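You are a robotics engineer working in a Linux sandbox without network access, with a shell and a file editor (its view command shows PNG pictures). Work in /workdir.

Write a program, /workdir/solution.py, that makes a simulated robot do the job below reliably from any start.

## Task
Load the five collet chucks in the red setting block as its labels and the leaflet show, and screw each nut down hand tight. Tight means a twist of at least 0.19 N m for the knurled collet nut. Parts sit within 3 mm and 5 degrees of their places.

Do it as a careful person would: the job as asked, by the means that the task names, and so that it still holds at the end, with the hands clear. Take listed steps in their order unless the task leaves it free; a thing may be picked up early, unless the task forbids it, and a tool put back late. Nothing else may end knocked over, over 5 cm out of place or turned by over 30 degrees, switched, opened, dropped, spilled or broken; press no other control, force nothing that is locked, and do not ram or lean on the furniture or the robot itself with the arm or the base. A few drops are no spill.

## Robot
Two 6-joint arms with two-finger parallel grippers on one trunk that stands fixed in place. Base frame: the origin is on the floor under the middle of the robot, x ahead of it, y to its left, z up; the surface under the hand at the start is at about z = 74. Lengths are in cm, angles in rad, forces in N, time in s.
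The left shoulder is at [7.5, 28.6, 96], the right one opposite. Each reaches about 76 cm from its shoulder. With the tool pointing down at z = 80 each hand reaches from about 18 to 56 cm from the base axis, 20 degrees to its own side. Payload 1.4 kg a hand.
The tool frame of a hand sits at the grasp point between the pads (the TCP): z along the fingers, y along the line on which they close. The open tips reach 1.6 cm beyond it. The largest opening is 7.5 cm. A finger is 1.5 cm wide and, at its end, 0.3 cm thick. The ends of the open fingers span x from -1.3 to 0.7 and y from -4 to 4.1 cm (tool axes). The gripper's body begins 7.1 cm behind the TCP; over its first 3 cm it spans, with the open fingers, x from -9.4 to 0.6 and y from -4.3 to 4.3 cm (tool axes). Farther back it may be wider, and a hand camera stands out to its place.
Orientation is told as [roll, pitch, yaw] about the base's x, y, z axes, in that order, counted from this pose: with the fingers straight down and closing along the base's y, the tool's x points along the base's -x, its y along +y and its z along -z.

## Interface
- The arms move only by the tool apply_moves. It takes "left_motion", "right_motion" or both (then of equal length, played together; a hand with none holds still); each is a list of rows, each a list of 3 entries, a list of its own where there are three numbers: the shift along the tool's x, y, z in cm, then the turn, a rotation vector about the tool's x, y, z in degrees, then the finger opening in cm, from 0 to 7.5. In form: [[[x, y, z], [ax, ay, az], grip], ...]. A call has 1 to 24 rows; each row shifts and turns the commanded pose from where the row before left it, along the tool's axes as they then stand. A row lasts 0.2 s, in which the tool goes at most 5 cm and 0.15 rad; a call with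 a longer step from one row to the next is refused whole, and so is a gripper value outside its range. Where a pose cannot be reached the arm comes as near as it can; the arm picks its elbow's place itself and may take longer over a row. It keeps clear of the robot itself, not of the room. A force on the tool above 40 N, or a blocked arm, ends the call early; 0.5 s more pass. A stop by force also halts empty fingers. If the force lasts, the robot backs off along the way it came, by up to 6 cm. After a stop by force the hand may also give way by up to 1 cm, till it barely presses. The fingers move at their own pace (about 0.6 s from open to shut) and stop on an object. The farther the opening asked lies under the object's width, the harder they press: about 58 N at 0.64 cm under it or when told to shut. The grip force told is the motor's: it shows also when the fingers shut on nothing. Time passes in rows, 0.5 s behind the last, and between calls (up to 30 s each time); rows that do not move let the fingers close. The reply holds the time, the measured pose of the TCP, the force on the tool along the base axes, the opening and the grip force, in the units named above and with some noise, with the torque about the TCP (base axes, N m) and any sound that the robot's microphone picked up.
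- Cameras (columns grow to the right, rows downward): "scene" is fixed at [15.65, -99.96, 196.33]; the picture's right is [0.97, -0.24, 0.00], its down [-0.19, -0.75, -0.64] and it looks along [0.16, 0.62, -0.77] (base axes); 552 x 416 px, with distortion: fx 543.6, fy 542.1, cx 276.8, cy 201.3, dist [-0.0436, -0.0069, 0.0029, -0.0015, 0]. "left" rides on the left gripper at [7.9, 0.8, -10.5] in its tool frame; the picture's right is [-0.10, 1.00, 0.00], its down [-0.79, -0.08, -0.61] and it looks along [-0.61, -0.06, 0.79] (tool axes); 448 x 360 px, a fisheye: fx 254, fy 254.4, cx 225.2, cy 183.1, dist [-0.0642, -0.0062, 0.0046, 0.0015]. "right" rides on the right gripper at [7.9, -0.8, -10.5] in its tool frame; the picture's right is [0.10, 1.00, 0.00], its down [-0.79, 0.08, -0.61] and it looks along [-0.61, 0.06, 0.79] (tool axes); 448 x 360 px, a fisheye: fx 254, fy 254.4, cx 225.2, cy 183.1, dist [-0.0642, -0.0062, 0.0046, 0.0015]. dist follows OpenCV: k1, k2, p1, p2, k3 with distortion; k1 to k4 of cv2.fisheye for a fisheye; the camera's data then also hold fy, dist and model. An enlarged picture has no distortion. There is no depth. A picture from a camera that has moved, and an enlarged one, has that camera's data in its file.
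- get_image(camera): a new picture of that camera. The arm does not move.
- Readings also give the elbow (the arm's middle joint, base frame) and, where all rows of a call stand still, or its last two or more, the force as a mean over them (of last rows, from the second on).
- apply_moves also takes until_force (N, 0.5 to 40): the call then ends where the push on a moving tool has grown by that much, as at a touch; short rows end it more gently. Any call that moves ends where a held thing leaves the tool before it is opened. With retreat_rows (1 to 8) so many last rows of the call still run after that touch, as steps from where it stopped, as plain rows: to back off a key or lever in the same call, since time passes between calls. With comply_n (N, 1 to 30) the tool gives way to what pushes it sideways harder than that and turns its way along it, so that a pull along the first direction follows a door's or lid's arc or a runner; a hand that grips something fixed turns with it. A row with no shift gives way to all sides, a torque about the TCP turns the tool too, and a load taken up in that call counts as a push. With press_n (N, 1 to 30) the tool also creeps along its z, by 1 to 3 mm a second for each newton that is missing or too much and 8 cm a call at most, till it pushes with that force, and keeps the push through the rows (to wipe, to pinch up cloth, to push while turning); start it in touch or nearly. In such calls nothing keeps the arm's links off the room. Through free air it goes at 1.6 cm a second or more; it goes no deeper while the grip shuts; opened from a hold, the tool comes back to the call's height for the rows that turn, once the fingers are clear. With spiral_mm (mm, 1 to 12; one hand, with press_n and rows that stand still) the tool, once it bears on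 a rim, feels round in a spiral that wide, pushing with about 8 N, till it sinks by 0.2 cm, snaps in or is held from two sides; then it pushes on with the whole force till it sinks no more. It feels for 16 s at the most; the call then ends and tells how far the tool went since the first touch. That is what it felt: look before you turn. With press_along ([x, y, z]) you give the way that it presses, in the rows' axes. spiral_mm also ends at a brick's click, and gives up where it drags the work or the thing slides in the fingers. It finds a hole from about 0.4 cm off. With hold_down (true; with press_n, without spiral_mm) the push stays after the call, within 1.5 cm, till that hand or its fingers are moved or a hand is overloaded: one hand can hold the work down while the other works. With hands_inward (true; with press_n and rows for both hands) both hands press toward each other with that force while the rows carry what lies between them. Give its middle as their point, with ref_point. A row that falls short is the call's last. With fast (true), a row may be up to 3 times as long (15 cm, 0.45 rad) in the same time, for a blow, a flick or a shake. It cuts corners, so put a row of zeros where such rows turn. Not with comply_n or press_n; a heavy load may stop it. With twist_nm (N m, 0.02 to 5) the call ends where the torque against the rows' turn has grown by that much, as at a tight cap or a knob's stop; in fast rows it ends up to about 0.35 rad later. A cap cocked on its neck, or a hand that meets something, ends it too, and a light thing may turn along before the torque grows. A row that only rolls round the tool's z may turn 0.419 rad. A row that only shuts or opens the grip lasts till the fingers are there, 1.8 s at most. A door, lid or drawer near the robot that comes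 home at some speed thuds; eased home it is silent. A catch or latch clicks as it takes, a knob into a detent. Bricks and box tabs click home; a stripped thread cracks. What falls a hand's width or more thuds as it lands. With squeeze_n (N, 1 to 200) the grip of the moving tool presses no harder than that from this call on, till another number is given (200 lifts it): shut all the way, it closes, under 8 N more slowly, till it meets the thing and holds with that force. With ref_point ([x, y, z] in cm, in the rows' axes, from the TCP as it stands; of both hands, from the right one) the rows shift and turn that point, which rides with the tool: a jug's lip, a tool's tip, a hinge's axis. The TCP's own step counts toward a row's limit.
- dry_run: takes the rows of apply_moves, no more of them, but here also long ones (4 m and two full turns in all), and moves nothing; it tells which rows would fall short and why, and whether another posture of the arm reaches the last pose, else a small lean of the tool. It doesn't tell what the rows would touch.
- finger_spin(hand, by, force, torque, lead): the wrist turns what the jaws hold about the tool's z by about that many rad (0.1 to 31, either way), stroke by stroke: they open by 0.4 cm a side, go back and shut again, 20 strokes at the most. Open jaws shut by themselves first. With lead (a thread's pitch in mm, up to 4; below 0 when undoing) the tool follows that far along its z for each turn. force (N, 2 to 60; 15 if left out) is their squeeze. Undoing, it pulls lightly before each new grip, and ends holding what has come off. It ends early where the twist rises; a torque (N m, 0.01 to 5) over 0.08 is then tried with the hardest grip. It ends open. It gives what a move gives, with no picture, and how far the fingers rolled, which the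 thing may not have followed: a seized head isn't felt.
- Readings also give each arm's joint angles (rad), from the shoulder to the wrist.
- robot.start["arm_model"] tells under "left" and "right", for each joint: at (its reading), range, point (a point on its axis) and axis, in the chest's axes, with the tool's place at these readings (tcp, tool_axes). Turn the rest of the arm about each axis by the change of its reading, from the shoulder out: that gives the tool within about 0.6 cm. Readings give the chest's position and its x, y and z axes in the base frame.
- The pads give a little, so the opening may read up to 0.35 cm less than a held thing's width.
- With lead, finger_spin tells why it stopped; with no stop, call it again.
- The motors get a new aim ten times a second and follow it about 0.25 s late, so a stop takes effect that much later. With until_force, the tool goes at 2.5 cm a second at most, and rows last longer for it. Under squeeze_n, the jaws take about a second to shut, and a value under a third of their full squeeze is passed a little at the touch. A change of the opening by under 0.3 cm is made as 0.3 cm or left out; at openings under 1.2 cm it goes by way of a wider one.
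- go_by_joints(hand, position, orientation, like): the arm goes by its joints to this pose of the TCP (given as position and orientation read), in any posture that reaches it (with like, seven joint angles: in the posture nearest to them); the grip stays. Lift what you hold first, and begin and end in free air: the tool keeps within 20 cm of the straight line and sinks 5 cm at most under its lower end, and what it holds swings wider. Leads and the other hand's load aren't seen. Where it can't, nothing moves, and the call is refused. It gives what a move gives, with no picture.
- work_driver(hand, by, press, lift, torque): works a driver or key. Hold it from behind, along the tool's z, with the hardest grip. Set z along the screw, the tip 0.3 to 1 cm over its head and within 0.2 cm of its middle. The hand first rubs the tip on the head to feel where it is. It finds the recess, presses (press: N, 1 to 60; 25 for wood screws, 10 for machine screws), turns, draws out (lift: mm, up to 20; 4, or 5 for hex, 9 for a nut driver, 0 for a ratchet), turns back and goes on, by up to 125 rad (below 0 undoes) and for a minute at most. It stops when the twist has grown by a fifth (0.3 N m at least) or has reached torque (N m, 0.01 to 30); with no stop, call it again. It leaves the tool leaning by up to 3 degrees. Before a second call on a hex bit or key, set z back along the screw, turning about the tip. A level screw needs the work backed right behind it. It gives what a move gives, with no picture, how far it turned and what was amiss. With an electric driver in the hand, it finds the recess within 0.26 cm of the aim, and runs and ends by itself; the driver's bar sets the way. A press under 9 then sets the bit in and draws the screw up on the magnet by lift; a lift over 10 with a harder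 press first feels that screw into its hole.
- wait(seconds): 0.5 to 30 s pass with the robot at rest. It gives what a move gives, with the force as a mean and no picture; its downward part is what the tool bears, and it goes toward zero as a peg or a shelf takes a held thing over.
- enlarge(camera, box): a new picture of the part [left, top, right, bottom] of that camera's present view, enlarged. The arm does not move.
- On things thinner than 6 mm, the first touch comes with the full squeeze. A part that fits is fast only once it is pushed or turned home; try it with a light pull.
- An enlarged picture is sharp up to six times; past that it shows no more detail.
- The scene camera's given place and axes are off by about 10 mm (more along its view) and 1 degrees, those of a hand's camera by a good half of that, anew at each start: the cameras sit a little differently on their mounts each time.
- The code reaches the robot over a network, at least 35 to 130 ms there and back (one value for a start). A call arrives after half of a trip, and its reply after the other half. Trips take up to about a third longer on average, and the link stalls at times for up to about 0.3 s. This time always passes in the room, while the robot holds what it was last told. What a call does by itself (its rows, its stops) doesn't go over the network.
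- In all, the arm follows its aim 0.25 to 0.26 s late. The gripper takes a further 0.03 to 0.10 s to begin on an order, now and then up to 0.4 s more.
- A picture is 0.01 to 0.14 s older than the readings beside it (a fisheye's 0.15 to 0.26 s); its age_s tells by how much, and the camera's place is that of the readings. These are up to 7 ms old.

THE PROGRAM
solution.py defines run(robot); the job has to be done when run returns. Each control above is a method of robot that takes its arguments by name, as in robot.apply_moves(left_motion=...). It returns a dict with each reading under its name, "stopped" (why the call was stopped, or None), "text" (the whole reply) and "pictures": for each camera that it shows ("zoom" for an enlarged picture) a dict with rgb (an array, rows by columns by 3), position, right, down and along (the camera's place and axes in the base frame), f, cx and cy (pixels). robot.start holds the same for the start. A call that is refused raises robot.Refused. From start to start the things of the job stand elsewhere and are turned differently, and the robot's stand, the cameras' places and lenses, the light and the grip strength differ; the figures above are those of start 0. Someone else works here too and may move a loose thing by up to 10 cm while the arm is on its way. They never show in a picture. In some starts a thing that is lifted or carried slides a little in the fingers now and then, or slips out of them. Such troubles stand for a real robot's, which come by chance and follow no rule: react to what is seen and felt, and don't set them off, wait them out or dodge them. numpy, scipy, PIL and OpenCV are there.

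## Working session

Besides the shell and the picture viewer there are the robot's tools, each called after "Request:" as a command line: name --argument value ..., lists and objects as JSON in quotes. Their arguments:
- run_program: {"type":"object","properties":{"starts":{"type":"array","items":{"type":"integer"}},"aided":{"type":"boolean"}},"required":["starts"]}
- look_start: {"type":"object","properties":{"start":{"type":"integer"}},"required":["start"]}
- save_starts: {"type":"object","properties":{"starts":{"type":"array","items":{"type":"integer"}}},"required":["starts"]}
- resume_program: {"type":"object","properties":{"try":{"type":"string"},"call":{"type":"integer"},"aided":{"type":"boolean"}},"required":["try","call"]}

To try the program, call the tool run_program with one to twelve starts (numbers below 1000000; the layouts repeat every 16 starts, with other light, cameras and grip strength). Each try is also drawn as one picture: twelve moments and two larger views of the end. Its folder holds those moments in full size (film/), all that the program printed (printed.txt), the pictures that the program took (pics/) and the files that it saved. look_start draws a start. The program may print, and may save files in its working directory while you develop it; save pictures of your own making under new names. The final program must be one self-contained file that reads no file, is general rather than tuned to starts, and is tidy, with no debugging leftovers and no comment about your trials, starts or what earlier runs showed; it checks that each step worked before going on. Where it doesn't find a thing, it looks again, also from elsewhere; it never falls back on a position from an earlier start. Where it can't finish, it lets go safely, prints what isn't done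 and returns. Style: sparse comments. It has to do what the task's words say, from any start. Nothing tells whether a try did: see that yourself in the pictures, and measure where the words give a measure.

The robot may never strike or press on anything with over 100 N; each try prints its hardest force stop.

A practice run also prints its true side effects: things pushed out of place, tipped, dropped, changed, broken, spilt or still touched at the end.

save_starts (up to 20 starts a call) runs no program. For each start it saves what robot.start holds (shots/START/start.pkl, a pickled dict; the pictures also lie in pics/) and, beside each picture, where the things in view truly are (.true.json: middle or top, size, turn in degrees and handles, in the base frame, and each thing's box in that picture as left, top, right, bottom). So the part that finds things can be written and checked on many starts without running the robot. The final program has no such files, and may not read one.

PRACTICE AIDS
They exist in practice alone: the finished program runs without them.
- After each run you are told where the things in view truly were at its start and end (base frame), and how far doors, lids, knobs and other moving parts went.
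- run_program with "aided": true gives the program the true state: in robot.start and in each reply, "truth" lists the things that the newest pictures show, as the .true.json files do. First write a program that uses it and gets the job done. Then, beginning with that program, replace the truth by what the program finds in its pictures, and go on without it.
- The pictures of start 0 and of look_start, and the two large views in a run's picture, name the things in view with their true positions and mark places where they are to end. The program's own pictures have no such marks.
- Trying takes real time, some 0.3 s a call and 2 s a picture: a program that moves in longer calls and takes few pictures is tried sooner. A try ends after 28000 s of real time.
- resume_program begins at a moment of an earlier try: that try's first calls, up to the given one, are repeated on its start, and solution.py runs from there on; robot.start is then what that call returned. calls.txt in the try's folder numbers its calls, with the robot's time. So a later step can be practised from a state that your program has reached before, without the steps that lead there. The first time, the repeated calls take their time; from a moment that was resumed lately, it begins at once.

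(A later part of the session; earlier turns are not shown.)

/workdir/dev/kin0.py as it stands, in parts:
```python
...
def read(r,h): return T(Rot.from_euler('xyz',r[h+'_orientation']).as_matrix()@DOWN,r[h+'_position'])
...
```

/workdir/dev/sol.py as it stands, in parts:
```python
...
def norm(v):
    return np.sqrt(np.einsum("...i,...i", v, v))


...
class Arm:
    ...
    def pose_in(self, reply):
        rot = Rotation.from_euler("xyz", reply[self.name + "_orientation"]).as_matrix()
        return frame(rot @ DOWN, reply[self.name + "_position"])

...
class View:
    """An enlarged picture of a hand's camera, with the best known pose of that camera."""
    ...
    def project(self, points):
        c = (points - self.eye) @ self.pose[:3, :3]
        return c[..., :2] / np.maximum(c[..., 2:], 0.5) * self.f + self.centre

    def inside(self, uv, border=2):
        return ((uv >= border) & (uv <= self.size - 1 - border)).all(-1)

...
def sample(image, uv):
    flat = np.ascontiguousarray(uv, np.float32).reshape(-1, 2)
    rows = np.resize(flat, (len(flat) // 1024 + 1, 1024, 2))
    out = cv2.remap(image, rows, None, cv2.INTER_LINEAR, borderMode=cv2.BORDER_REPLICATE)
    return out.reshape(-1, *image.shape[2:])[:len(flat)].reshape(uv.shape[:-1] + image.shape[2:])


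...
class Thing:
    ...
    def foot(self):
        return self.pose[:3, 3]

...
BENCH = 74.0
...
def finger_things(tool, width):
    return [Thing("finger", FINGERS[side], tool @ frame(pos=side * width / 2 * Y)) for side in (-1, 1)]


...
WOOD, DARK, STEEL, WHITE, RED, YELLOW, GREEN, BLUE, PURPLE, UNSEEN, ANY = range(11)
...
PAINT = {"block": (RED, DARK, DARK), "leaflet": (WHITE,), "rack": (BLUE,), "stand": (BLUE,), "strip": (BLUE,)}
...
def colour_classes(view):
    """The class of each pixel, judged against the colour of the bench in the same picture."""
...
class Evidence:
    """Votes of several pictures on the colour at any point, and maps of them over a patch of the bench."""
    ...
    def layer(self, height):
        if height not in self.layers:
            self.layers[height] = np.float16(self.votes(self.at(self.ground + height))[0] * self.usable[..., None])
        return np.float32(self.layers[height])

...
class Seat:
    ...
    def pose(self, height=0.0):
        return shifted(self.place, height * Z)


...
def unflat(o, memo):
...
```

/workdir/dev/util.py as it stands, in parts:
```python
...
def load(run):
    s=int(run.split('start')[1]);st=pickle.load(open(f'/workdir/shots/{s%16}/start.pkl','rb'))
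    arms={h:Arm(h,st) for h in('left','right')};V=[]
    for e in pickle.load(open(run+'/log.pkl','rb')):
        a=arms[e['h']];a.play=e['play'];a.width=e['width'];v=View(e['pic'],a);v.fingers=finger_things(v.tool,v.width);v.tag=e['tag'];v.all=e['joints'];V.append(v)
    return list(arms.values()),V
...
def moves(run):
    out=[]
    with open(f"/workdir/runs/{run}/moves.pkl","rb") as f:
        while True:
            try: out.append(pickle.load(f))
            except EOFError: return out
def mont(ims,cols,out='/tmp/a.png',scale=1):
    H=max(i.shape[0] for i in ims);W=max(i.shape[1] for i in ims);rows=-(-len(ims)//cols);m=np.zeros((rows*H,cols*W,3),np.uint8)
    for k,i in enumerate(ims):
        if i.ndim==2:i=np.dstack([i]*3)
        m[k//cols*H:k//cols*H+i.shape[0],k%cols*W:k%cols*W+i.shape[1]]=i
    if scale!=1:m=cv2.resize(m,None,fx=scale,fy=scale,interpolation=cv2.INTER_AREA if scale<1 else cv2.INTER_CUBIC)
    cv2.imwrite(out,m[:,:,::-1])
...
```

```bash
cd /workdir/dev; cut -c1-420 ../runs/022_start72/log.txt | grep -v watch | head -40; cat src/40_find.py
```

```text
[37 t38 r134 c24] found (cutter9@[ 60.5 -29.3  79.7] cutter8@[ 62.2 -32.9  78. ] cutter6@[ 57.1 -22.   79.1] cutter12@[ 58.8 -25.6  78.6] cutter10@[ 55.5 -18.3  78.5] nut@[ 34.4 -15.2  75.1] nut@[ 38.7 -27.9  75.2] nut@[ 48.5 -34.6  75.1] nut@[36.3  7.4 75. ] collet6@[50.5 -4.8 75. ] collet8@[43.1  2.2 75.8] collet10@[ 45.4 -39.9  75.8] collet9@[46.3 -4.1 75.8] collet12@[47.4  0.9 75.7]) doubtful (nut@[56.5 -7.6 75.9
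[44 t74 r174 c27] n001_inspect [56.51 -7.63 75.88] () () (chuck@[57.3 -5.5 76.1] chuck@[57.6 -6.  75.9] chuck@[53.7 -5.8 75.9] chuck@[55.6 -6.2 75.9] chuck@[52.6 -9.8 76.1] chuck@[ 55.9 -10.2  76.2] chuck@[ 56.  -10.1  75.9] chuck@[ 54.2 -10.   75.9] nut@[57.5 -7.9 76. ] nut@[57.6 -8.  75.9] nut@[54.  -8.  75.9] nut@[53.7  6.3 75.9]) (0.30 0.28 0.28 0.25 0.24 0.24 0.24 0.20 0.36 0.35 0.30 0.20)
[50 t84 r189 c28] n002_inspect [36.8 17.7 75.5] () () () ()
[56 t94 r208 c29] n003_inspect [29.6  6.  75.5] () () (chuck@[35.  16.4 76.1] chuck@[39.1 20.3 76.1] nut@[37.8 19.2 75.2] nut@[37.2 18.5 75.8] nut@[37.4 18.6 75.7]) (0.29 0.21 0.29 0.23 0.22)
[62 t103 r224 c30] n004_inspect [51.2 12.3 75.5] () () (nut@[59.2  7.5 75.9] nut@[59.3  7.7 75.9]) (0.44 0.35)
[68 t112 r237 c31] n005_inspect [29.6 15.3 75.5] () () () ()
[74 t122 r252 c32] n006_inspect [29.6 -1.2 75.5] () () () ()
[81 t138 r279 c33] n007_inspect [61.7 -1.2 75.5] (nut@[58.7 -7.5 75.9]) (0.49) (chuck@[53.9 -5.1 75.9] chuck@[56.1 -9.7 76.2] chuck@[54.1 -9.5 76.2] chuck@[56.  -9.7 75.9] chuck@[52.7 -8.9 76.1]) (0.30 0.29 0.29 0.26 0.22)
[87 t148 r294 c34] n008_inspect [61.7  6.  75.5] (chuck@[54.5 -4.9 75.9]) (0.46) () ()
[87 t148 r296 c36] SAVED 
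[87 t148 r297 c37] MOVE chuck@[54.5 -4.9 75.9] right 5.92 to 12 [56.44 -2.85 74.75] 12.34 50.00
[89 t153 r303 c37] n009_pregrasp 0.40 [-0.22 -0.41  0.02]
[89 t153 r303 c37] TROUBLE the chuck is not where it was
[89 t153 r303 c37] SAVED 
[96 t166 r323 c38] n010_inspect [54.3  -5.29 76.  ] () () (chuck@[53.9 -5.4 75.9] chuck@[54.1 -5.5 76.2]) (0.26 0.24)
[148 t245 r451 c43] found () doubtful (chuck@[52.3 -6.7 75.9]) missing ((chuck 0) (chuck 0) (chuck 0) (chuck 0) (chuck 0))
[155 t260 r472 c45] n011_inspect [52.26 -6.71 75.9 ] () () (chuck@[55.  -5.6 75.9] chuck@[55.4 -5.2 76.2]) (0.36 0.29)
[161 t273 r490 c47] n012_inspect [36.5 17.7 75.5] () () () ()
[167 t285 r507 c48] n013_inspect [51.2 18.  75.5] () () () ()
[173 t297 r524 c49] n014_inspect [29.6 -0.9 75.5] () () () ()
[179 t306 r538 c49] n015_inspect [29.6 12.6 75.5] () () () ()
[185 t314 r553 c51] n016_inspect [51.2  9.9 75.5] () () () ()
[192 t330 r573 c51] n017_inspect [61.7 -1.2 75.5] () () () ()
[197 t340 r587 c52] n018_inspect [61.7  6.  75.5] () () () ()
[197 t340 r587 c52] TROUBLE a chuck is not to be found
[197 t340 r587 c52] SAVED 
[247 t412 r692 c57] found () doubtful (chuck@[53.6 -5.8 76.1] chuck@[53.7 -9.7 76.1]) missing ((chuck 0) (chuck 0) (chuck 0) (chuck 0) (chuck 0))
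[253 t427 r710 c58] n019_inspect [53.62 -5.82 76.14] () () () ()
[259 t438 r727 c60] n020_inspect [35.3 18.  75.5] () () () ()
[265 t448 r740 c62] n021_inspect [29.6 -0.3 75.5] () () (chuck@[35.5 16.3 76.2] chuck@[34.3 17.7 75.9] chuck@[33.8 15.6 76.2] chuck@[39.2 16.5 75.9]) (0.26 0.25 0.24 0.21)
[271 t456 r754 c63] n022_inspect [51.2 17.4 75.5] () () () ()
[278 t473 r773 c64] n023_inspect [69.5  0.3 75.5] () () () ()
[284 t486 r791 c65] n024_inspect [29.6 11.4 75.5] () () () ()
[288 t493 r801 c65] NOWATCH 3 left [61.7 -0.9 77. ]
[290 t498 r808 c68] n025_inspect [61.7 -0.9 75.5] () () (chuck@[55.9 -5.8 76.1] chuck@[51.9 -8.6 76.1] chuck@[53.2 -9.7 75.9] chuck@[53.3 -9.8 76.1] chuck@[ 55.5 -10.1  76.2] chuck@[56.5 -9.1 76.2] chuck@[55.7 -5.8 75.9] chuck@[53.9 -5.8 76.2] chuck@[ 55.6 -10.2  75.9] chuck@[57.1 -8.9 76. ]) (0.37 0.29 0.27 0.27 0.26 0.24 0.23 0.23 0.23 0.21)
[295 t507 r822 c69] n026_inspect [61.7  6.3 75.5] () () (chuck@[56.1 -7.7 76.2] chuck@[53.9 -9.7 76.1] chuck@[52.1 -9.8 75.9] chuck@[55.7 -9.9 76.2] chuck@[53.9 -9.8 75.9] chuck@[51.7 -8.3 75.9]) (0.41 0.40 0.38 0.34 0.25 0.21)
[295 t507 r822 c69] TROUBLE a chuck is not to be found
[295 t507 r822 c69] SAVED 
[345 t582 r934 c75] found () doubtful () missing ((chuck 0) (chuck 0) (chuck 0) (chuck 0) (chuck 0))
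[351 t599 r955 c76] n027_inspect [35.  18.  75.5] () () () ()
# ---------------------------------------------------------------- finding things

WOOD, DARK, STEEL, WHITE, RED, YELLOW, GREEN, BLUE, PURPLE, UNSEEN, ANY = range(11)
TINTS = {6: [RED], 8: [YELLOW], 9: [GREEN], 10: [BLUE], 12: [WHITE, STEEL]}
RINGS = {6: (0.98, -0.22), 8: (0.25, -1.11), 9: (-0.68, -0.43), 10: (-0.26, 0.51), 12: (0.04, -0.06)}
COATS = {6: [YELLOW], 8: [STEEL, WHITE, WOOD], 9: [DARK, STEEL], 10: [DARK], 12: [PURPLE]}
PAINT = {"block": (RED, DARK, DARK), "leaflet": (WHITE,), "rack": (BLUE,), "stand": (BLUE,), "strip": (BLUE,)}
CELL, SURE = 0.3, 0.45


def covered(view):
    """The pixels that the robot's hands and arms take up."""
    mask = np.zeros(view.rgb.shape[:2], np.uint8)
    for thing in view.fingers:
        for box in thing.shape.boxes:
            corners = carry(thing.pose, box[:3] + box[3:] * CUBE)
            if ((corners - view.eye) @ view.pose[:3, 2]).min() > 1:
                cv2.fillConvexPoly(mask, cv2.convexHull(np.int32(np.clip(view.project(corners), -4000, 4000))), 1)
    return mask > 0


def colour_classes(view):
    """The class of each pixel, judged against the colour of the bench in the same picture."""
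    spots = np.mgrid[24:71:1.5, -57:57:1.5, BENCH:BENCH + 1].reshape(3, -1).T
    uv = view.project(spots)
    seen = sample(view.rgb, uv[view.inside(uv) & (uv[:, 1] < 300) & ((spots - view.eye) @ view.pose[:3, 2] > 3)]).astype(float)
    seen = seen[(seen[:, 0] > 1.06 * seen[:, 2]) & (seen[:, 0] < 1.3 * seen[:, 1]) & (seen[:, 1] > 70)]
    if len(seen) < 10:
        return np.full(view.rgb.shape[:2], UNSEEN, np.uint8)
    wood = np.median(seen[seen[:, 1] >= np.percentile(seen[:, 1], 35)], axis=0)
    r, light, b = np.moveaxis(np.log((cv2.GaussianBlur(view.rgb, (0, 0), 0.5) + np.float32(12)) / np.float32(wood + 12)), -1, 0)
    r, b = r - light, b - light
    rules = [(r > 0.36, RED), ((r < -0.28) & (b < 0.1), GREEN), (b < -0.28, YELLOW), (b - r > 0.5, BLUE),
             ((b > 0.26) & (r > 0.05), PURPLE), (light + 1.6 * np.clip(0.13 - b, 0, 0.2) < -0.72, DARK),
             ((b > 0.065) & (light > -0.2), WHITE), (b > 0.065, STEEL)]
    out = np.select(*zip(*rules), WOOD).astype(np.uint8)
    out[covered(view)] = UNSEEN
    return out


def depth_picture(view, fixtures, bench):
    """For every other pixel, the depth of the nearest fixture and the colour that it would show (any, off the bench)."""
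    u, v = np.meshgrid(*(np.arange(0.5, n, 2, dtype=np.float32) for n in view.size))
    rays = np.dstack([(u - view.centre[0]) / view.f, (v - view.centre[1]) / view.f, np.ones_like(u)]).astype(np.float32)
    depth, tint = np.full(u.shape, 1e3, np.float32), np.full(u.shape, UNSEEN, np.uint8)
    if bench is not None:
        ways = rays @ view.pose[:3, :3].T
        tint[beyond(bench, view.eye + ways * (BENCH - view.eye[2]) / np.minimum(ways[..., 2:], -1e-3)) > 0] = ANY
    for thing in fixtures:
        local = inverse(thing.pose) @ view.pose
        pace = 1 / (rays @ np.float32(local[:3, :3].T) + np.float32(1e-7)).transpose(2, 0, 1)
        for box, colour in zip(thing.shape.boxes, PAINT[thing.kind]):
            middle = np.float32(box[:3] - local[:3, 3])[:, None, None] * pace
            half = np.float32(box[3:] + 0.1)[:, None, None] * abs(pace)
            near, far = (middle - half).max(0), (middle + half).min(0)
            hit = (near < far) & (near > 0) & (near < depth)
            depth[hit], tint[hit] = near[hit], colour
    return depth, tint


class Evidence:
    """Votes of several pictures on the colour at any point, and maps of them over a patch of the bench."""

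    def __init__(self, views, things=(), bench=None, middle=(46, 0), half=(38, 72)):
        self.views, self.pictures, self.known, self.layers = list(views), [], [], {}
        self.fixtures = [thing for thing in things if thing.kind in PAINT]
        ranges = (np.arange(m - h, m + h, CELL) for m, h in zip(middle, np.broadcast_to(half, 2)))
        self.grid = np.stack(np.meshgrid(*ranges, indexing="ij"), -1)
        self.ground, self.paint = np.full(self.grid.shape[:2], BENCH), np.full(self.grid.shape[:2], WOOD)
        self.usable = np.ones(self.ground.shape, bool) if bench is None else beyond(bench, self.grid) < 1.0
        for thing in self.fixtures:
            local = carry(inverse(thing.pose), self.at(BENCH))
            if thing.kind == "leaflet":
                self.usable &= (local[..., 0] < -1.5) | (abs(local[..., 1]) > 24.5)
                continue
            for box, colour in list(zip(thing.shape.boxes, PAINT[thing.kind]))[::-1]:
                inside = (abs(local[..., :2]) < box[3:5]).all(-1)
                self.ground[inside], self.paint[inside] = BENCH + box[2] + box[5], colour
        for view in views:
            classes = colour_classes(view)
            depth, tint = (a.repeat(2, 0).repeat(2, 1) for a in depth_picture(view, self.fixtures, bench))
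            classes[(classes == tint) | (tint == ANY) & np.isin(classes, (DARK, STEEL, WHITE, YELLOW))] += UNSEEN
            self.pictures.append((classes, depth.astype(np.float16)))
        self.explain([thing for thing in things if thing.kind not in PAINT])

    @property
    def things(self):
        return self.fixtures + self.known

    def at(self, height):
        return np.dstack([self.grid, np.broadcast_to(height, self.grid.shape[:2])])

    def spot(self, cell, height=0.0):
        return np.r_[self.grid[cell], self.ground[cell] + height]

    def explain(self, parts):
        """Takes the pixels of known parts out of the vote."""
        ring = about(Z, np.arange(10) * np.pi / 5)[..., 0]
        for part in parts:
            rings = carry(part.pose, np.array([ring * (r + 0.08) + z * Z for z, r in part.shape.outline]))
            for view, (classes, _) in zip(self.views, self.pictures):
                if (part.middle - view.eye) @ view.pose[:3, 2] > 7:
                    uv = np.int32(np.rint(view.project(rings)))
                    for pair in np.concatenate([uv[:-1], uv[1:]], 1):
                        cv2.fillConvexPoly(classes, cv2.convexHull(pair), UNSEEN)
        self.known += parts
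        self.layers = {} if parts else self.layers

    def layer(self, height):
        if height not in self.layers:
            self.layers[height] = np.float16(self.votes(self.at(self.ground + height))[0] * self.usable[..., None])
        return np.float32(self.layers[height])

    def solid(self, height):
        """The share of the pictures that see something other than the ground through each cell at this height."""
        votes = self.layer(height)
        others = (np.arange(UNSEEN) != WOOD) & (np.arange(UNSEEN) != self.paint[..., None])
        return (votes * others).sum(-1) * (self.ground < BENCH + 1)

    def votes(self, points, normals=None):
        flat = np.float32(points).reshape(-1, 3)
        tally = np.zeros((len(flat), 2 * UNSEEN + 1), np.float32)
        for view, (classes, depth) in zip(self.views, self.pictures):
            x, y, z = ((flat - np.float32(view.eye)) @ np.float32(view.pose[:3, :3])).T
            scale = np.float32(view.f) / np.maximum(z, 1)
            u, v = x * scale + np.float32(view.centre[0] + 0.5), y * scale + np.float32(view.centre[1] + 0.5)
            which = np.nonzero((z > 8) & (u > 0) & (v > 0) & (u < view.size[0]) & (v < view.size[1]))[0]
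            if normals is not None:
                which = which[(unit(view.eye - flat[which]) * normals[which]).sum(1) > 0.25]
            pixel = v[which].astype(int), u[which].astype(int)
            tally[which, classes[pixel]] += (z[which] < depth[pixel] + 0.5) * np.minimum(scale[which] / 8, 2) ** 2
        doubtful = tally[:, UNSEEN + 1:2 * UNSEEN]
        tally = tally[:, :UNSEEN] + 0.15 * np.pad(doubtful, ((0, 0), (1, 0)))
        weight = tally.sum(1, keepdims=True)
        return (tally / (weight + 0.15)).reshape(*np.shape(points)[:-1], UNSEEN), weight.reshape(np.shape(points)[:-1])

    def shares(self, thing, bands, rim=()):
        """How much of some bands (z, r) round a thing, and of some rings on its top, shows each colour."""
        out = about(Z, np.arange(12) * np.pi / 6)[..., 0]
        points = carry(thing.pose, np.vstack([out * r + z * Z for z, r in [*bands, *rim]]))
        votes, weight = self.votes(points, np.vstack([out] * len(bands) + [Z] * 12 * len(rim)) @ thing.pose[:3, :3].T)
        return weight @ votes / (weight.sum() + 0.5)


def bench_outline(evidence):
    """The lines (a, b, c) that bound the bench's top."""
    wood = ndimage.binary_opening(evidence.layer(0.0)[..., WOOD] > 0.6, iterations=6)
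    labels = ndimage.label(wood)[0]
    inner = labels[(abs(evidence.grid - (45, 0)) < (15, 40)).all(-1) & wood]
    return ConvexHull(cv2.boxPoints(cv2.minAreaRect(np.float32(evidence.grid[np.isin(labels, inner)])))).equations


def beyond(outline, points):
    return functools.reduce(np.maximum, (np.asarray(points)[..., :2] @ line[:2] + line[2] for line in outline))


def peaks(score, count, apart, least):
    score, out = np.array(score, np.float32), []
    while len(out) < count and score.max() > least:
        at = np.unravel_index(score.argmax(), score.shape)
        out.append(at)
        cv2.circle(score, (int(at[1]), int(at[0])), int(apart / CELL), -9, -1)
    return out


def matches(maps, patterns, reach, yaws=(0,)):
    """The best match of some patterns on some maps at each cell, and its yaw. A pattern is a function of x and y."""
    offsets = np.arange(-int(reach / CELL), int(reach / CELL) + 1) * CELL
    dx, dy = np.meshgrid(offsets, offsets, indexing="ij")
    best, best_yaw = np.full(maps[0].shape, -9, np.float32), np.zeros(maps[0].shape)
    for yaw in yaws:
        x, y = dx * np.cos(yaw) + dy * np.sin(yaw), dy * np.cos(yaw) - dx * np.sin(yaw)
        score = 0
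        for picture, pattern in zip(maps, patterns):
            inner, outer = pattern(x, y)
            outer = outer & ~inner
            score = score + cv2.filter2D(np.float32(picture), -1, np.float32(inner / inner.sum() - 0.7 * outer / max(outer.sum(), 1)))
        best_yaw[score > best] = yaw
        best = np.maximum(best, score)
    return best / len(maps), best_yaw


def best_views(thing, views, blockers, count=5):
    spots = np.vstack([thing.middle, (thing.corners + 2 * thing.middle) / 3])
    rated = []
    for view in views:
        seen = view.inside(view.project(spots)) & ((spots - view.eye) @ view.pose[:3, 2] > 5)
        if seen.any():
            seen &= ~hidden(spots, view.eye, [b for b in blockers if b is not thing] + view.fingers)
            rated.append((seen.mean() ** 2 * min(view.f / norm(thing.middle - view.eye), 25), view))
    rated.sort(key=lambda r: -r[0])
    return [view for rate, view in rated[:count] if rate > max(1, 0.35 * rated[0][0])]


def find_fixture(kind, evidence, others):
    shape = FIXTURES[kind]
    box = shape.boxes[0]
    votes = evidence.votes(evidence.at(BENCH + box[2] + box[5]))[0][..., PAINT[kind][0]]
    for other in others:
        body = other.shape.boxes[0]
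        votes[box_distance(carry(inverse(other.pose), evidence.at(BENCH + body[2])), body) < 0.2] = 0

    def pattern(x, y):
        holes = sum(np.hypot(x - a, y - b) < r for _, r, a, b in shape.rims) > 0
        return (abs(x) < box[3]) & (abs(y) < box[4]) & ~np.array(holes), (abs(x) < box[3] + 1.2) & (abs(y) < box[4] + 1.2)

    score, yaw = matches([votes], [pattern], np.hypot(box[3], box[4]) + 1.5, np.radians(np.arange(-90, 90, 3)))
    options = []
    for at, flip in itertools.product(peaks(score, 2, 3, 0.15), (0, np.pi) if shape is RACK else (0,)):
        thing = Thing(kind, shape, frame(about(Z, yaw[at] + flip), np.r_[evidence.grid[at], BENCH]))
        thing.rating = fit(thing, best_views(thing, evidence.views, others, 8), leeway(0.35, 0, 0.02), 0.8, blockers=others)
        options.append((thing.rating + score[at], thing))
    return max(options, key=lambda o: o[0])[1] if options else None


def find_leaflet(cloud, block):
    points = cloud[(abs(cloud[:, 0] - block.foot[0] - 26) < 20) & (abs(cloud[:, 2] - BENCH - 15) < 12)]
    best = (11, None)
    for yaw in np.arange(-0.7, 0.7, 0.02):
        rot = about(Z, yaw) @ about(Y, np.radians(30))
        depth = points @ rot[:, 0]
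        near = abs(depth[:, None] - depth) < 0.6
        if len(points) and near.sum(1).max() > best[0]:
            best = (near.sum(1).max(), rot, points[near[near.sum(1).argmax()]])
    if best[1] is None:
        return None
    local = best[2] @ best[1]
    local = local[abs(local[:, 1] - np.median(local[:, 1])) < 30]
    middle = best[1] @ [local[:, 0].mean(), (local[:, 1].min() + local[:, 1].max()) / 2, 0]
    return Thing("leaflet", LEAFLET, frame(best[1], middle + best[1][:, 2] * (BENCH - middle[2]) / best[1][2, 2]))


def find_fixtures(evidence, cloud):
    found = []
    for kind in FIXTURES:
        found += filter(None, [find_fixture(kind, evidence, found)])
    if not found or found[0].kind != "block":
        raise Trouble("the setting block is not in sight")
    return found + list(filter(None, [find_leaflet(cloud, found[0])]))


def read_labels(evidence, block):
    """The size that the colour of each pocket's label asks for."""
    band = np.array([(-3.2, y, z) for y in np.linspace(-2.4, 2.4, 13) for z in (6.0, 6.3, 6.6)])
    votes = [evidence.votes(carry(block.pose, band + y * Y))[0].mean(0) for _, y in POCKETS]
    return max(itertools.permutations(SIZES), key=lambda sizes: sum(v[TINTS[size]].sum() for v, size in zip(votes, sizes)))


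def lying(shape, middle, yaw, rise=0.0):
    rot = about(Z, yaw) @ about(Y, np.pi / 2 - rise)
    return frame(rot, middle - shape.length / 2 * rot[:, 2])


def chuck_rests(spot, yaw):
    """A chuck lies on its flange alone, or tipped onto its stud."""
    return [lying(CHUCK, np.r_[spot[:2], BENCH + height], yaw, rise) for height, rise in ((2.15, 0), (1.9, 0.227))]


def standing(shape, foot):
    """The poses of a part on its foot and on its head."""
    return [frame(pos=foot), frame(about(X, np.pi), foot + shape.length * Z)]


def disc(inner, outer):
    return lambda x, y: (np.hypot(x, y) < inner, np.hypot(x, y) < outer)


def outline_of(shape, border):
    def pattern(x, y):
        away = shape.distance(np.stack([y, 0 * y, x + shape.length / 2], -1)).clip(0) * (abs(y) > 0.8 * shape.radius * (shape is not CHUCK))
        away = np.maximum(away, abs(x) - shape.length / 2)
        return away <= 0.1, away < border
    return pattern


def chuck_dark(x, y):
    x = x + 6.25
    return ((abs(x - 8.1) < 1) & (abs(y) < 2.1) | (abs(x - 9.7) < 0.6) & (abs(y) < 1.2) | (abs(x - 1.1) < 1.1) & (abs(y) < 0.45),
            (abs(x - 7) < 6.3) & (abs(y) < 2.9))


def guesses(kind, shape, evidence, count):
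    """Groups of poses in which a part of this kind may lie or stand; of each group one may be right."""
    fixtures, spot = {thing.kind: thing for thing in evidence.fixtures}, evidence.spot
    yaws, flips = np.radians(np.arange(0, 180, 6)), (0, np.pi)
    if kind == "chuck":
        maps = [evidence.layer(2.0)[..., DARK] * (evidence.ground < BENCH + 1), evidence.solid(2.0)]
        score, yaw = matches(maps, [chuck_dark, outline_of(CHUCK, 1.2)], 8, np.r_[yaws, yaws + np.pi])
        for at in peaks(score, count + 4, 2, 0.2):
            yield chuck_rests(spot(at), yaw[at])
        for x, y in RACK_HOLES if "rack" in fixtures else ():
            yield [frame(pos=np.r_[fixtures["rack"].point(x, y, 0)[:2], BENCH + 0.72])]
        return
    if kind == "nut":
        score = matches([evidence.layer(h)[..., DARK] for h in (1.0, 2.0)], [disc(1.6, 2.8)] * 2, 3)[0]
        for at in peaks(score * (evidence.ground < BENCH + 1), count + 3, 2.2, 0.25):
            yield standing(NUT, spot(at))
    if kind == "collet":
        for at in peaks(matches([evidence.solid(3.4)], [disc(0.8, 2)], 2)[0], count + 3, 1.5, 0.15):
            yield [frame(pos=spot(at))]
        for x, y in PEGS if "strip" in fixtures else ():
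            yield [frame(pos=fixtures["strip"].point(x, y, 0.8))]
    score, yaw = matches([evidence.solid(round(shape.radius, 1))], [outline_of(shape, 1.0)], shape.length / 2 + 2, yaws)
    for at in peaks(score, count + 1, 1.5, 0.22):
        yield [lying(shape, spot(at, shape.radius), yaw[at] + flip) for flip in flips] + standing(shape, spot(at))[1:] * (kind == "collet")


def likeness(thing, evidence):
    """How well the colours agree with a part in this pose."""
    if thing.kind == "chuck":
        return min(evidence.shares(thing, [(7.5, 2.3), (8.85, 2.3), (9.7, 1.33)])[DARK],
                   1 - evidence.shares(thing, [(3.5, 1.07), (5.5, 1.37), (10.8, 1.33), (11.8, 1.38)])[[BLUE, RED]].sum())
    if thing.kind == "nut":
        return evidence.shares(thing, [(0.5, 1.75), (1.5, 1.75), (2.1, 1.6)])[DARK]
    if thing.kind == "collet":
        ring = evidence.shares(thing, [(2.9, 0.975)], [(3.66, 0.72), (3.66, 0.68)])
        body = evidence.shares(thing, [(0.65, 0.975), (1.0, 0.975)])
        others = [tints[0] for size, tints in TINTS.items() if size not in (thing.size, 12)]
        return min(1.3 * ring[TINTS[thing.size]].sum() - 2 * ring[others].sum(), 1 - body[others].sum() + body[BLUE] * thing.upright)
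    return evidence.shares(thing, [(thing.shape.length - d, thing.shape.radius * 0.5) for d in (0.8, 1.5, 2.2)])[COATS[thing.size]].sum()


def ring_agrees(collet, view, blockers):
    """Whether a close picture shows the right colour at a collet's head, and none at its foot."""
    out = about(Z, np.arange(24) * np.pi / 12)[..., 0]
    ends = [(collet.size, [(2.65, 0.975), (3.05, 0.975), (3.66, 0.72)])] + [(12, [(0.65, 0.975), (1.0, 0.975), (0, 0.72)])] * (not collet.upright)
    for size, bands in ends:
        points = carry(collet.pose, np.vstack([out * r + z * Z for z, r in bands]))
        normals = np.vstack([out, out, 0 * out + np.sign(bands[2][0] - 1) * Z]) @ collet.pose[:3, :3].T
        uv = view.project(points)
        seen = view.inside(uv) & ((unit(view.eye - points) * normals).sum(1) > 0.3) & ~hidden(points, view.eye, blockers + view.fingers)
        if seen.sum() > 8:
            r, g, b = np.log(sample(view.rgb, uv[seen]) + 12.0).T
            if min(RINGS, key=lambda other: norm(np.median([r - g, b - g], axis=1) - RINGS[other])) != size:
                return False
    return True


def freedom(thing, shift, rise=0.05):
    """Leeway of a part at rest."""
    if abs(thing.axis[2]) > 0.8:
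        return leeway((shift, shift, rise), 0.012)
    return leeway((shift, shift, rise), (0, 0.012), shift * 1.2 / thing.shape.length, about(Z, heading(thing.axis)))


def clash(a, b):
    line = carry(a.pose, np.outer(np.linspace(0.1, 0.9, 7) * a.shape.length, Z))
    return b.distance(line).min() < 0.4 or norm(a.middle - b.middle) < 1.5


def rate(options, evidence, shift=0.25):
    """Fits the likeliest of these parts to the pictures; each gets a rating."""
    options = [(likeness(t, evidence), t) for t in options if not any(clash(t, k) for k in evidence.known)]
    options = [t for like, t in sorted(options, key=lambda o: -o[0])[:3] if like > max(0.2, 0.6 * max(o[0] for o in options))]
    views = options and best_views(options[0], evidence.views, evidence.things)
    for thing in options if views else ():
        thing.rating = fit(thing, views, freedom(thing, shift), 2 * shift, blockers=evidence.things, count=120)
        thing.rating *= min(likeness(thing, evidence), 0.7) / 0.7
    return options


def find_in_stand(evidence, stand, sizes):
    """Which of these cutters stands in which hole."""
    table = {}
    for size, (x, y) in itertools.product(sizes, STAND_HOLES):
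        cutter = new_part("cutter", size, frame(pos=stand.point(x, y, 0.4)))
        above = evidence.shares(cutter, [(cutter.shape.length + d, 0.1) for d in (0.7, 1.2)])[[DARK, YELLOW, PURPLE]].sum()
        rate([cutter], evidence, 0.1)
        cutter.rating *= 1 - above
        table[size, (x, y)] = cutter
    holes = max(itertools.permutations(STAND_HOLES, len(sizes)), key=lambda h: sum(table[key].rating for key in zip(sizes, h)))
    return [table[key] for key in zip(sizes, holes)]


def find_parts(evidence, missing):
    """Looks for these (kind, size) of parts; gives those that it is sure of, and the doubtful ones."""
    missing, sure, doubtful = list(missing), [], []

    def choose(rated, least=SURE):
        chosen = []
        for thing in sorted(rated, key=lambda t: -t.rating):
            if thing.rating > 0.2 and (thing.kind, thing.size) in missing and not any(clash(thing, t) for t in chosen):
                (chosen if thing.rating > least else doubtful).append(thing)
                if thing.rating > least:
                    missing.remove((thing.kind, thing.size))
        evidence.explain(chosen)
        sure.extend(chosen)

    for stand in (t for t in evidence.fixtures if t.kind == "stand"):
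        choose(find_in_stand(evidence, stand, [size for kind, size in missing if kind == "cutter"]), 0.3)
    for kind in ("chuck", "nut", "collet", "cutter"):
        wanted = [size for other, size in missing if other == kind]
        rounds = [[size] for size in wanted] if kind == "cutter" else [set(wanted) - {12}, set(wanted) & {12}]
        for sizes in filter(None, rounds):
            groups = guesses(kind, new_part(kind, min(sizes), None).shape, evidence, len(wanted))
            choose([t for poses in groups for t in rate([new_part(kind, size, pose) for pose in poses for size in sizes], evidence)])
    return sure, [t for t in doubtful if not any(clash(t, other) for other in sure)]


def leftovers(evidence):
    """Places where something unexplained shows, then places that no picture shows well; the largest first."""
    low = ndimage.binary_erosion(evidence.usable & (evidence.ground < BENCH + 1), iterations=3)
    for part in evidence.known:
        low &= part.distance(evidence.at(part.middle[2])) > 1.0
    blind = np.clip(1 - evidence.votes(evidence.at(BENCH + 1.5))[1] / 1.5, 0, 1)
    odd = np.maximum(evidence.solid(1.0) - 0.3, evidence.solid(3.4)) * (1 - blind)
    return [evidence.spot(at, 1.5) for picture, least in ((odd, 0.15), (blind, 0.25))
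            for at in peaks(cv2.blur(np.float32(picture * low), (7, 7)), 5, 7, least)]


def level(views, arms, tracks, tips, things):
    """Calibrates again, now with the known heights of things that rest on the bench."""
    rows, heights = [], []
    for thing in things:
        number = tracks[0].max() + 1 + len(heights)
        trials = [(views.index(view), copy.copy(view)) for view in best_views(thing, views, things, 7)]
        seen = [(number, i, trial.own_rays(trial.project(thing.middle))) for i, trial in trials
                if fit(thing, [trial], leeway(0), 0.35, 0.2, things, count=120) > 0.4]
        if len(seen) > 2:
            rows += seen
            heights.append((number, thing.middle[2] + BENCH - thing.foot[2]))
    if rows:
        adjust(views, arms, [np.concatenate([a, b]) for a, b in zip(tracks, zip(*rows))], tips, np.repeat([0.004, 0.002, 0.0012], 3), heights)
    for thing in things:
        thing.pose[2, 3] = BENCH
        thing.rating = fit(thing, best_views(thing, views, things, 8), leeway((0.3, 0.3, 0), 0, 0.01), 0.6, blockers=things)
```

```bash
cd /workdir/dev; ls ../runs/022_start72 | head -5; ls ../runs/022_start72/pics | head -40 | tr '\n' ' '; cat > q.py <<'E'
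from util import *
import sys
for s in [62,63,64,65,69,72,75,67,73,66,68,71]:
    f=sorted(glob.glob(f'/workdir/runs/022_start{s}/state*.pkl'))[0]
    n,st=pickle.load(open(f,'rb')); st=unflat(st,{})
    print(s,st['bench'].round(2).tolist(),[(t.kind,t.foot[:2].round(1).tolist(),round(t.rating,2) if hasattr(t,'rating') else None) for t in st['things'] if t.kind in PAINT] if s==72 else '')
E
python3 q.py; cat prep.py; cat t_find.py | head -40
```

```text
calls.txt
film
film.png
log.txt
moves.pkl
000_left.json 000_left.png 000_right.json 000_right.png 000_scene.json 000_scene.png 004_zoom.json 004_zoom.png 005_zoom.json 005_zoom.png 007_zoom.json 007_zoom.png 008_zoom.json 008_zoom.png 011_zoom.json 011_zoom.png 012_zoom.json 012_zoom.png 014_zoom.json 014_zoom.png 015_zoom.json 015_zoom.png 018_zoom.json 018_zoom.png 019_zoom.json 019_zoom.png 021_zoom.json 021_zoom.png 022_zoom.json 022_zoom.png 024_zoom.json 024_zoom.png 025_zoom.json 025_zoom.png 028_zoom.json 028_zoom.png 029_zoom.json 029_zoom.png 031_zoom.json 031_zoom.png 62 [[0.0, 1.0, -64.8], [1.0, -0.0, -83.9], [-1.0, -0.0, 27.8], [0.0, -1.0, -66.0]] 
63 [[-0.0, -1.0, -65.4], [1.0, -0.0, -83.9], [-1.0, 0.0, 28.4], [-0.0, 1.0, -65.7]] 
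64 [[-0.0, -1.0, -72.0], [1.0, -0.0, -83.9], [-1.0, 0.0, 23.6], [-0.0, 1.0, -55.8]] 
65 [[-1.0, -0.0, 23.0], [0.0, -1.0, -56.1], [0.0, 1.0, -71.7], [1.0, -0.0, -83.9]] 
69 [[-0.0, -1.0, -65.1], [1.0, -0.0, -83.9], [-1.0, 0.0, 27.5], [-0.0, 1.0, -66.3]] 
72 [[-0.0, -1.0, -55.8], [1.0, -0.0, -83.9], [-1.0, 0.0, 28.7], [-0.0, 1.0, -18.9]] [('block', [56.4, 10.0], 0.69), ('rack', [41.5, 40.2], 0.89), ('stand', [58.8, -25.6], 0.91), ('strip', [45.8, -19.3], 0.94), ('leaflet', [73.2, -0.8], 0.0)]
75 [[-0.0, -1.0, -72.0], [1.0, -0.0, -83.0], [-1.0, 0.0, 13.1], [-0.0, 1.0, -56.4]] 
67 [[-0.0, -1.0, -71.1], [1.0, -0.0, -83.9], [-1.0, 0.0, 23.6], [-0.0, 1.0, -61.2]] 
73 [[0.0, 1.0, -60.6], [1.0, -0.0, -83.9], [-1.0, -0.0, 27.8], [0.0, -1.0, -70.5]] 
66 [[0.0, 1.0, -67.2], [1.0, -0.0, -83.9], [-1.0, -0.0, 27.8], [0.0, -1.0, -65.4]] 
68 [[-0.0, -1.0, -65.4], [1.0, -0.0, -83.9], [-1.0, 0.0, 28.4], [-0.0, 1.0, -67.2]] 
71 [[0.0, 1.0, -60.9], [1.0, -0.0, -83.9], [-1.0, -0.0, 27.8], [0.0, -1.0, -71.1]] 
from util import *
import sys,time
for s in map(int,sys.argv[1:]):
    t0=time.time()
    st=unflat(pickle.load(open(glob.glob(f'/workdir/runs/01[57]_start{s}/state0037.pkl')[0],'rb'))[1],{});arms,S=st['arms'],st['views']
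    tr,tips,c=calibrate(S,arms);t1=time.time();F=find_fixtures(S,c);t2=time.time();level(S,arms,tr,tips,F[:4]);t3=time.time()
    for f in F[:4]:
        z=f.pose[2,3];f.pose[2,3]=BENCH;f.rating=fit(f,best_views(f,S,F,8),leeway((.3,.3,0),0,.01),.6,blockers=F)
    print(s,len(c),[(f.kind,f.foot[:2].round(0).tolist(),round(float(np.degrees(heading(f.pose[:3,0])))),round(f.rating,2)) for f in F],np.round([t1-t0,t2-t1,t3-t2,time.time()-t3],1),flush=True)
    pickle.dump(flat((arms,S,c,F,tr,tips),{}),open(f'/tmp/cal{s}.pkl','wb'))
from util import *
import sys,time
ALL=[(k,z if k in('collet','cutter') else 0) for k in KINDS for z in SIZES]
for s in map(int,sys.argv[1:]):
    arms,S,c,F,_,_=unflat(pickle.load(open(f'/tmp/cal{s}.pkl','rb')),{})
    t1=time.time();ev=Evidence(S);bench=bench_outline(ev);lab=read_labels(ev,F[0]);T=truth(s);off=np.r_[F[2].foot[:2]-[u for u in T if 'purple' in u['name']][0]['centre'][:2],0]
    ev=Evidence(S,F,bench);sure,doubt=find_parts(ev,ALL);txt=f'{s} '+('' if lab==SIZES else str(lab))
    for kind in KINDS:
        txt+=' '+kind[:2]+':'
        for t in sorted([t for t in sure if t.kind==kind],key=lambda t:t.size)+[t for t in doubt if t.kind==kind]:
            nm=COLOURS[t.size] if kind=='collet' else {6:'gold',8:'silver',9:'grey',10:'black',12:'purple',0:''}[t.size]
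            d=min([norm(t.middle-off-u['centre']) for u in T if (kind=='cutter' or kind in u['name'].split()[-1]) and nm in u['name']]+[99])
            txt+=('?' if t in doubt else '')+'%d%s%s '%(100*t.rating,'' if d<1 or kind=='nut' else 'X','' if t.upright or kind=='chuck' else 'L' if t.axis[2]>-.5 else 'D')
    left=leftovers(ev) if len(sure)<20 else []
    print(txt,len(sure),'t%.0f'%(time.time()-t1),[p[:2].round().astype(int).tolist() for p in left],flush=True)
    pickle.dump(flat(F+sure,{}),open(f'/tmp/world{s}.pkl','wb'));np.save(f'/tmp/bench{s}.npy',bench)
    f=f'/tmp/mos{s}.npy'
    if not os.path.exists(f): np.save(f,rectify(S,np.array([0,0,75.5]),-Y,X,(-66,66),(10,80),5.6,100))
    im=np.load(f);px=lambda p:(int((66-p[1])*5.6),int((80-p[0])*5.6))
    for t in sure+F+doubt:
        P=t.edges(t.middle+[0,0,300],.3)[0] if t.kind!='leaflet' else t.corners
        for p in P: cv2.circle(im,px(p),0,(0,255,0) if t in F else (255,0,255) if t in sure else (255,255,0))
    for i,p in enumerate(left): cv2.putText(im,str(i),px(p),0,.6,(255,0,0),2)
    for p in ev.grid[abs(beyond(bench,ev.grid))<.1]: cv2.circle(im,px(p),0,(0,0,255))
    cv2.putText(im,str(s),(5,40),0,1,(255,0,0),2);np.save(f'/tmp/top{s}.npy',im)
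```

View /workdir/runs/022_start72/film.png

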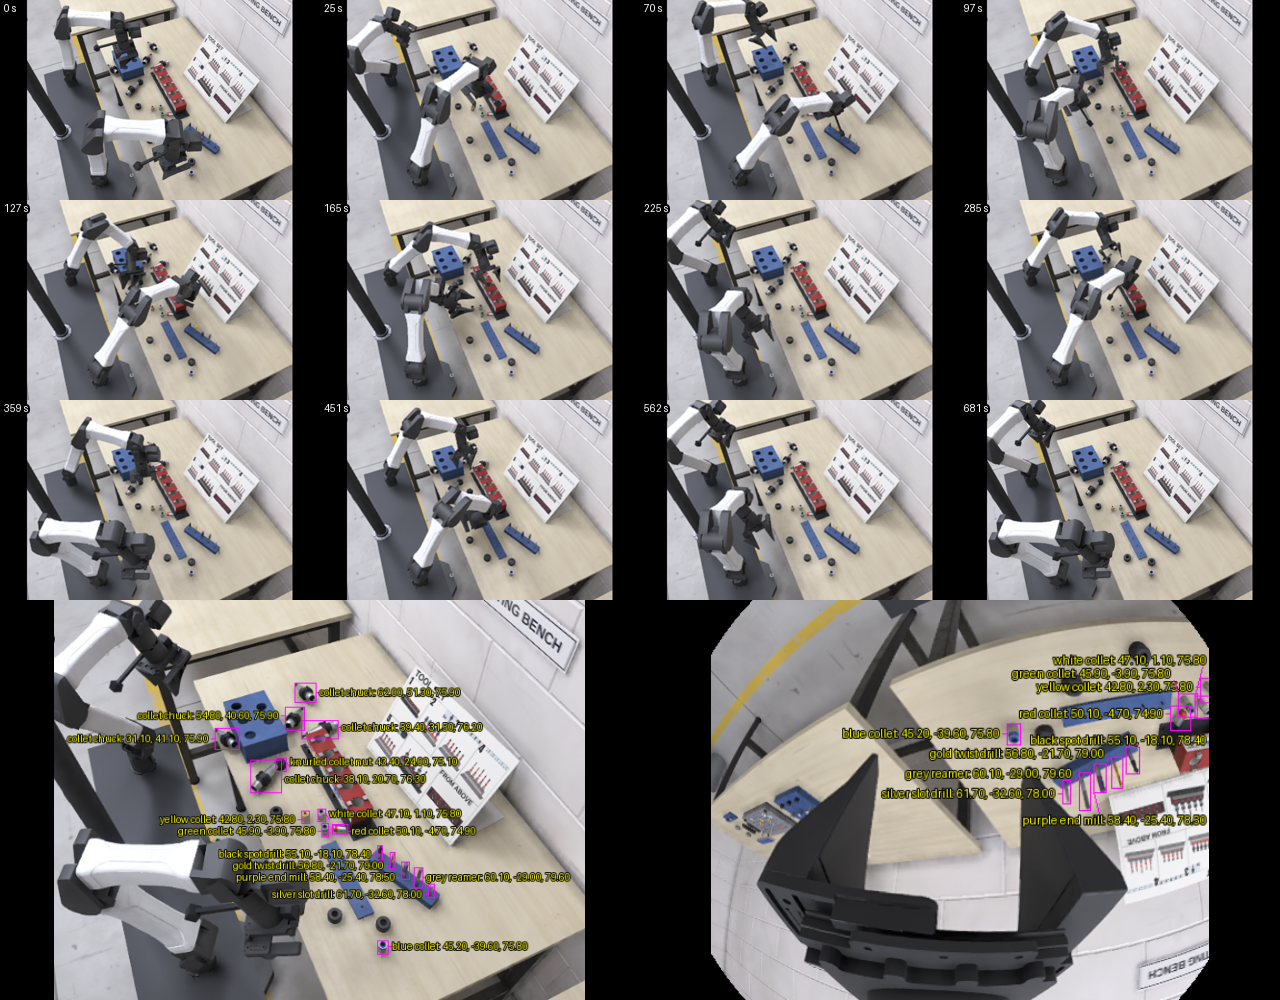

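```bash
cd /workdir/dev; cat ../runs/022_start72/pics/004_zoom.json | head -c 600; cat >> util.py <<'E'
def state(run,k=0):
    f=sorted(glob.glob(f'/workdir/runs/{run}/state*.pkl'))
    f=f[k] if k<30 else [x for x in f if int(x[-8:-4])<=k][-1]
    return unflat(pickle.load(open(f,'rb'))[1],{})
def pic_views(run,lo,hi,arms):
    V=[]
    for f in sorted(glob.glob(f'/workdir/runs/{run}/pics/*_zoom.json')):
        n=int(os.path.basename(f).split('_')[0])
        if lo<=n<=hi:
            p=json.load(open(f));p['rgb']=cv2.imread(f[:-4]+'png')[...,::-1]
            name=[l for l in open(f'/workdir/runs/{run}/calls.txt') if l.split()[0].strip('.:')==str(n)][0]
            a=arms['right' in name];a.play=np.zeros(6);a.width=7.5;v=View(p,a);v.fingers=finger_things(v.tool,7.5);V.append(v)
    return V
E
head -8 ../runs/022_start72/calls.txt | cut -c1-150
```

```text
{"position": [27.23, -0.66, 113.68], "right": [-0.7722, 0.4612, -0.4372], "down": [0.4879, 0.871, 0.0572], "along": [0.4071, -0.1691, -0.8975], "f": 232.0, "cx": 224.3, "cy": 335.8, "age_s": 0.216}1 2.0 s apply_moves
2 5.5 s apply_moves
3 5.6 s enlarge
4 5.7 s enlarge
5 8.3 s apply_moves
6 8.4 s enlarge
7 8.4 s enlarge
8 10.8 s apply_moves
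```

```bash
cd /workdir/dev; python3 - <<'E'
s=open('util.py').read()
a=s.index("            name=[l for")
s=s[:a]+'''            M=M or moves(run);last=[m for m in M if m[0]<n][-1][3]
            a=min(arms,key=lambda a:norm((a.pose_in(last)@a.given_mount)[:3,3]-p['position']));a.play=np.zeros(6);a.width=7.5;v=View(p,a);v.fingers=finger_things(v.tool,7.5);V.append(v)
    return V
'''
s=s.replace("def pic_views(run,lo,hi,arms):\n    V=[]","def pic_views(run,lo,hi,arms):\n    V=[];M=None")
open('util.py','w').write(s)
E
cat > q.py <<'E'
from util import *
ims=[]
for s in (72,64,75,65):
    run=f'022_start{s}';st=state(run);V=pic_views(run,3,38,st['arms']);print(len(V))
    ev=Evidence(V);w=ev.layer(0.0)[...,WOOD]
    o=ndimage.binary_opening(w>0.6,iterations=6)
    ims.append(np.uint8(np.dstack([w*255,w*255,o*255]))[::-1,::-1])
mont(ims,2,scale=1.6)
E
python3 q.py
```

```text
21
21
20
21
```

View /tmp/a.png

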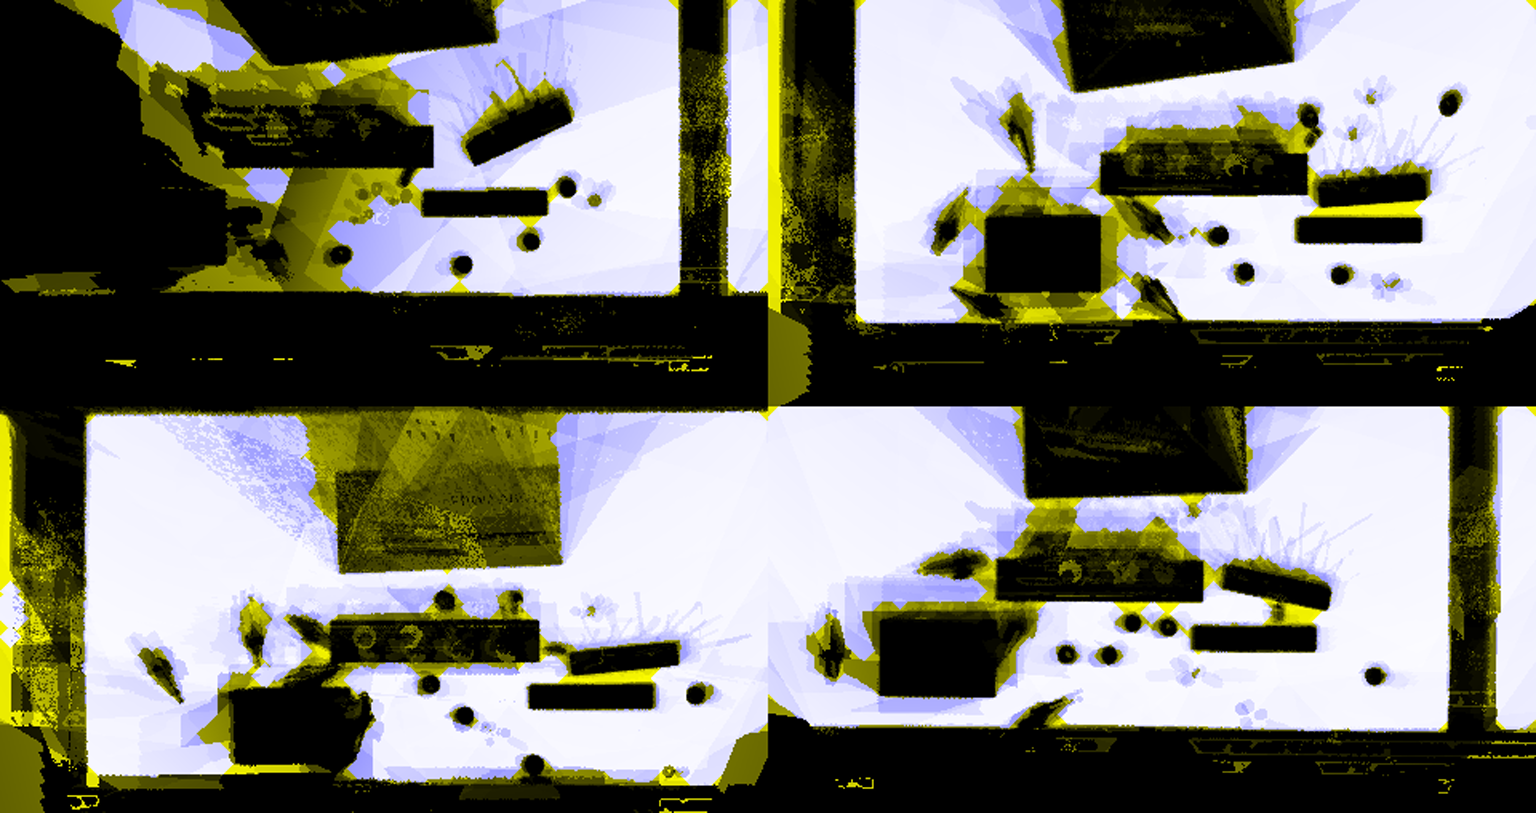

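```bash
cd /workdir/dev; cat > q.py <<'E'
from util import *
run='022_start72';st=state(run);V=pic_views(run,3,38,st['arms'])
pal=np.uint8([(200,160,90),(0,0,0),(120,120,120),(255,255,255),(255,0,0),(255,255,0),(0,255,0),(0,0,255),(160,0,200),(0,90,90)])
L=[v for v in V if v.arm.name=='left'][:8:2];R=[v for v in V if v.arm.name=='right'][:1]
mont([v.rgb for v in L]+[pal[colour_classes(v)] for v in L],4)
import sys
for s in [62,63,64,65,69,72,75,67,73,66,68,71]+list(range(34,46)):
    run=('022' if s>50 else '020')+f'_start{s}';st=state(run);V=pic_views(run,3,38,st['arms']);o=[]
    for a in st['arms']:
        c=[]
        for view in V:
            if view.arm is not a: continue
            spots = np.mgrid[30:71:1.5, -55:55:1.5, BENCH:BENCH + 1].reshape(3, -1).T
            uv = view.project(spots)
            c.append(sample(view.rgb, uv[view.inside(uv) & (uv[:, 1] < 300) & ((spots - view.eye) @ view.pose[:3, 2] > 3)]).astype(float))
        m=np.median(np.vstack(c),axis=0);o+=[m,round(m[0]/m[2],2),round(m[0]/m[1],2)]
    print(s,*o)
E
python3 q.py
```

```text
62 [177. 166. 152.] 1.16 1.07 [186. 174. 155.] 1.2 1.07
63 [195. 178. 153.] 1.27 1.1 [170. 156. 128.] 1.33 1.09
64 [190. 165. 136.] 1.4 1.15 [166. 147. 124.] 1.34 1.13
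65 [181. 166. 140.] 1.29 1.09 [206. 188. 153.] 1.35 1.1
69 [172. 160. 144.] 1.19 1.08 [181. 166. 142.] 1.27 1.09
72 [144. 144. 160.] 0.9 1.0 [189. 184. 169.] 1.12 1.03
75 [184. 167. 137.] 1.34 1.1 [168. 158. 133.] 1.26 1.06
67 [214. 202. 178.] 1.2 1.06 [176. 164. 144.] 1.22 1.07
73 [208. 188. 165.] 1.26 1.11 [185. 176. 160.] 1.16 1.05
66 [172. 163. 148.] 1.16 1.06 [172. 164. 142.] 1.21 1.05
68 [183. 170. 152.] 1.2 1.08 [183. 166. 140.] 1.31 1.1
71 [224. 211. 190.] 1.18 1.06 [185. 179. 164.] 1.13 1.03
34 [172. 155. 137.] 1.26 1.11 [179. 161. 135.] 1.33 1.11
35 [214. 197. 174.] 1.23 1.09 [183. 167. 139.] 1.32 1.1
36 [194. 178. 158.] 1.23 1.09 [201. 189. 162.] 1.24 1.06
37 [192. 178. 158.] 1.22 1.08 [185. 175. 155.] 1.19 1.06
38 [228. 197. 165.] 1.38 1.16 [213. 198. 171.] 1.25 1.08
39 [213. 194. 163.] 1.31 1.1 [194. 174. 143.] 1.36 1.11
40 [182. 171. 170.] 1.07 1.06 [192. 186. 163.] 1.18 1.03
41 [172.  153.5 129. ] 1.33 1.12 [173. 161. 136.] 1.27 1.07
42 [162. 148. 133.] 1.22 1.09 [169. 156. 131.] 1.29 1.08
43 [199. 182. 156.] 1.28 1.09 [205. 180. 153.] 1.34 1.14
44 [185. 170. 153.] 1.21 1.09 [216. 190. 157.] 1.38 1.14
45 [179. 170. 145.] 1.23 1.05 [190. 179. 152.] 1.25 1.06
```

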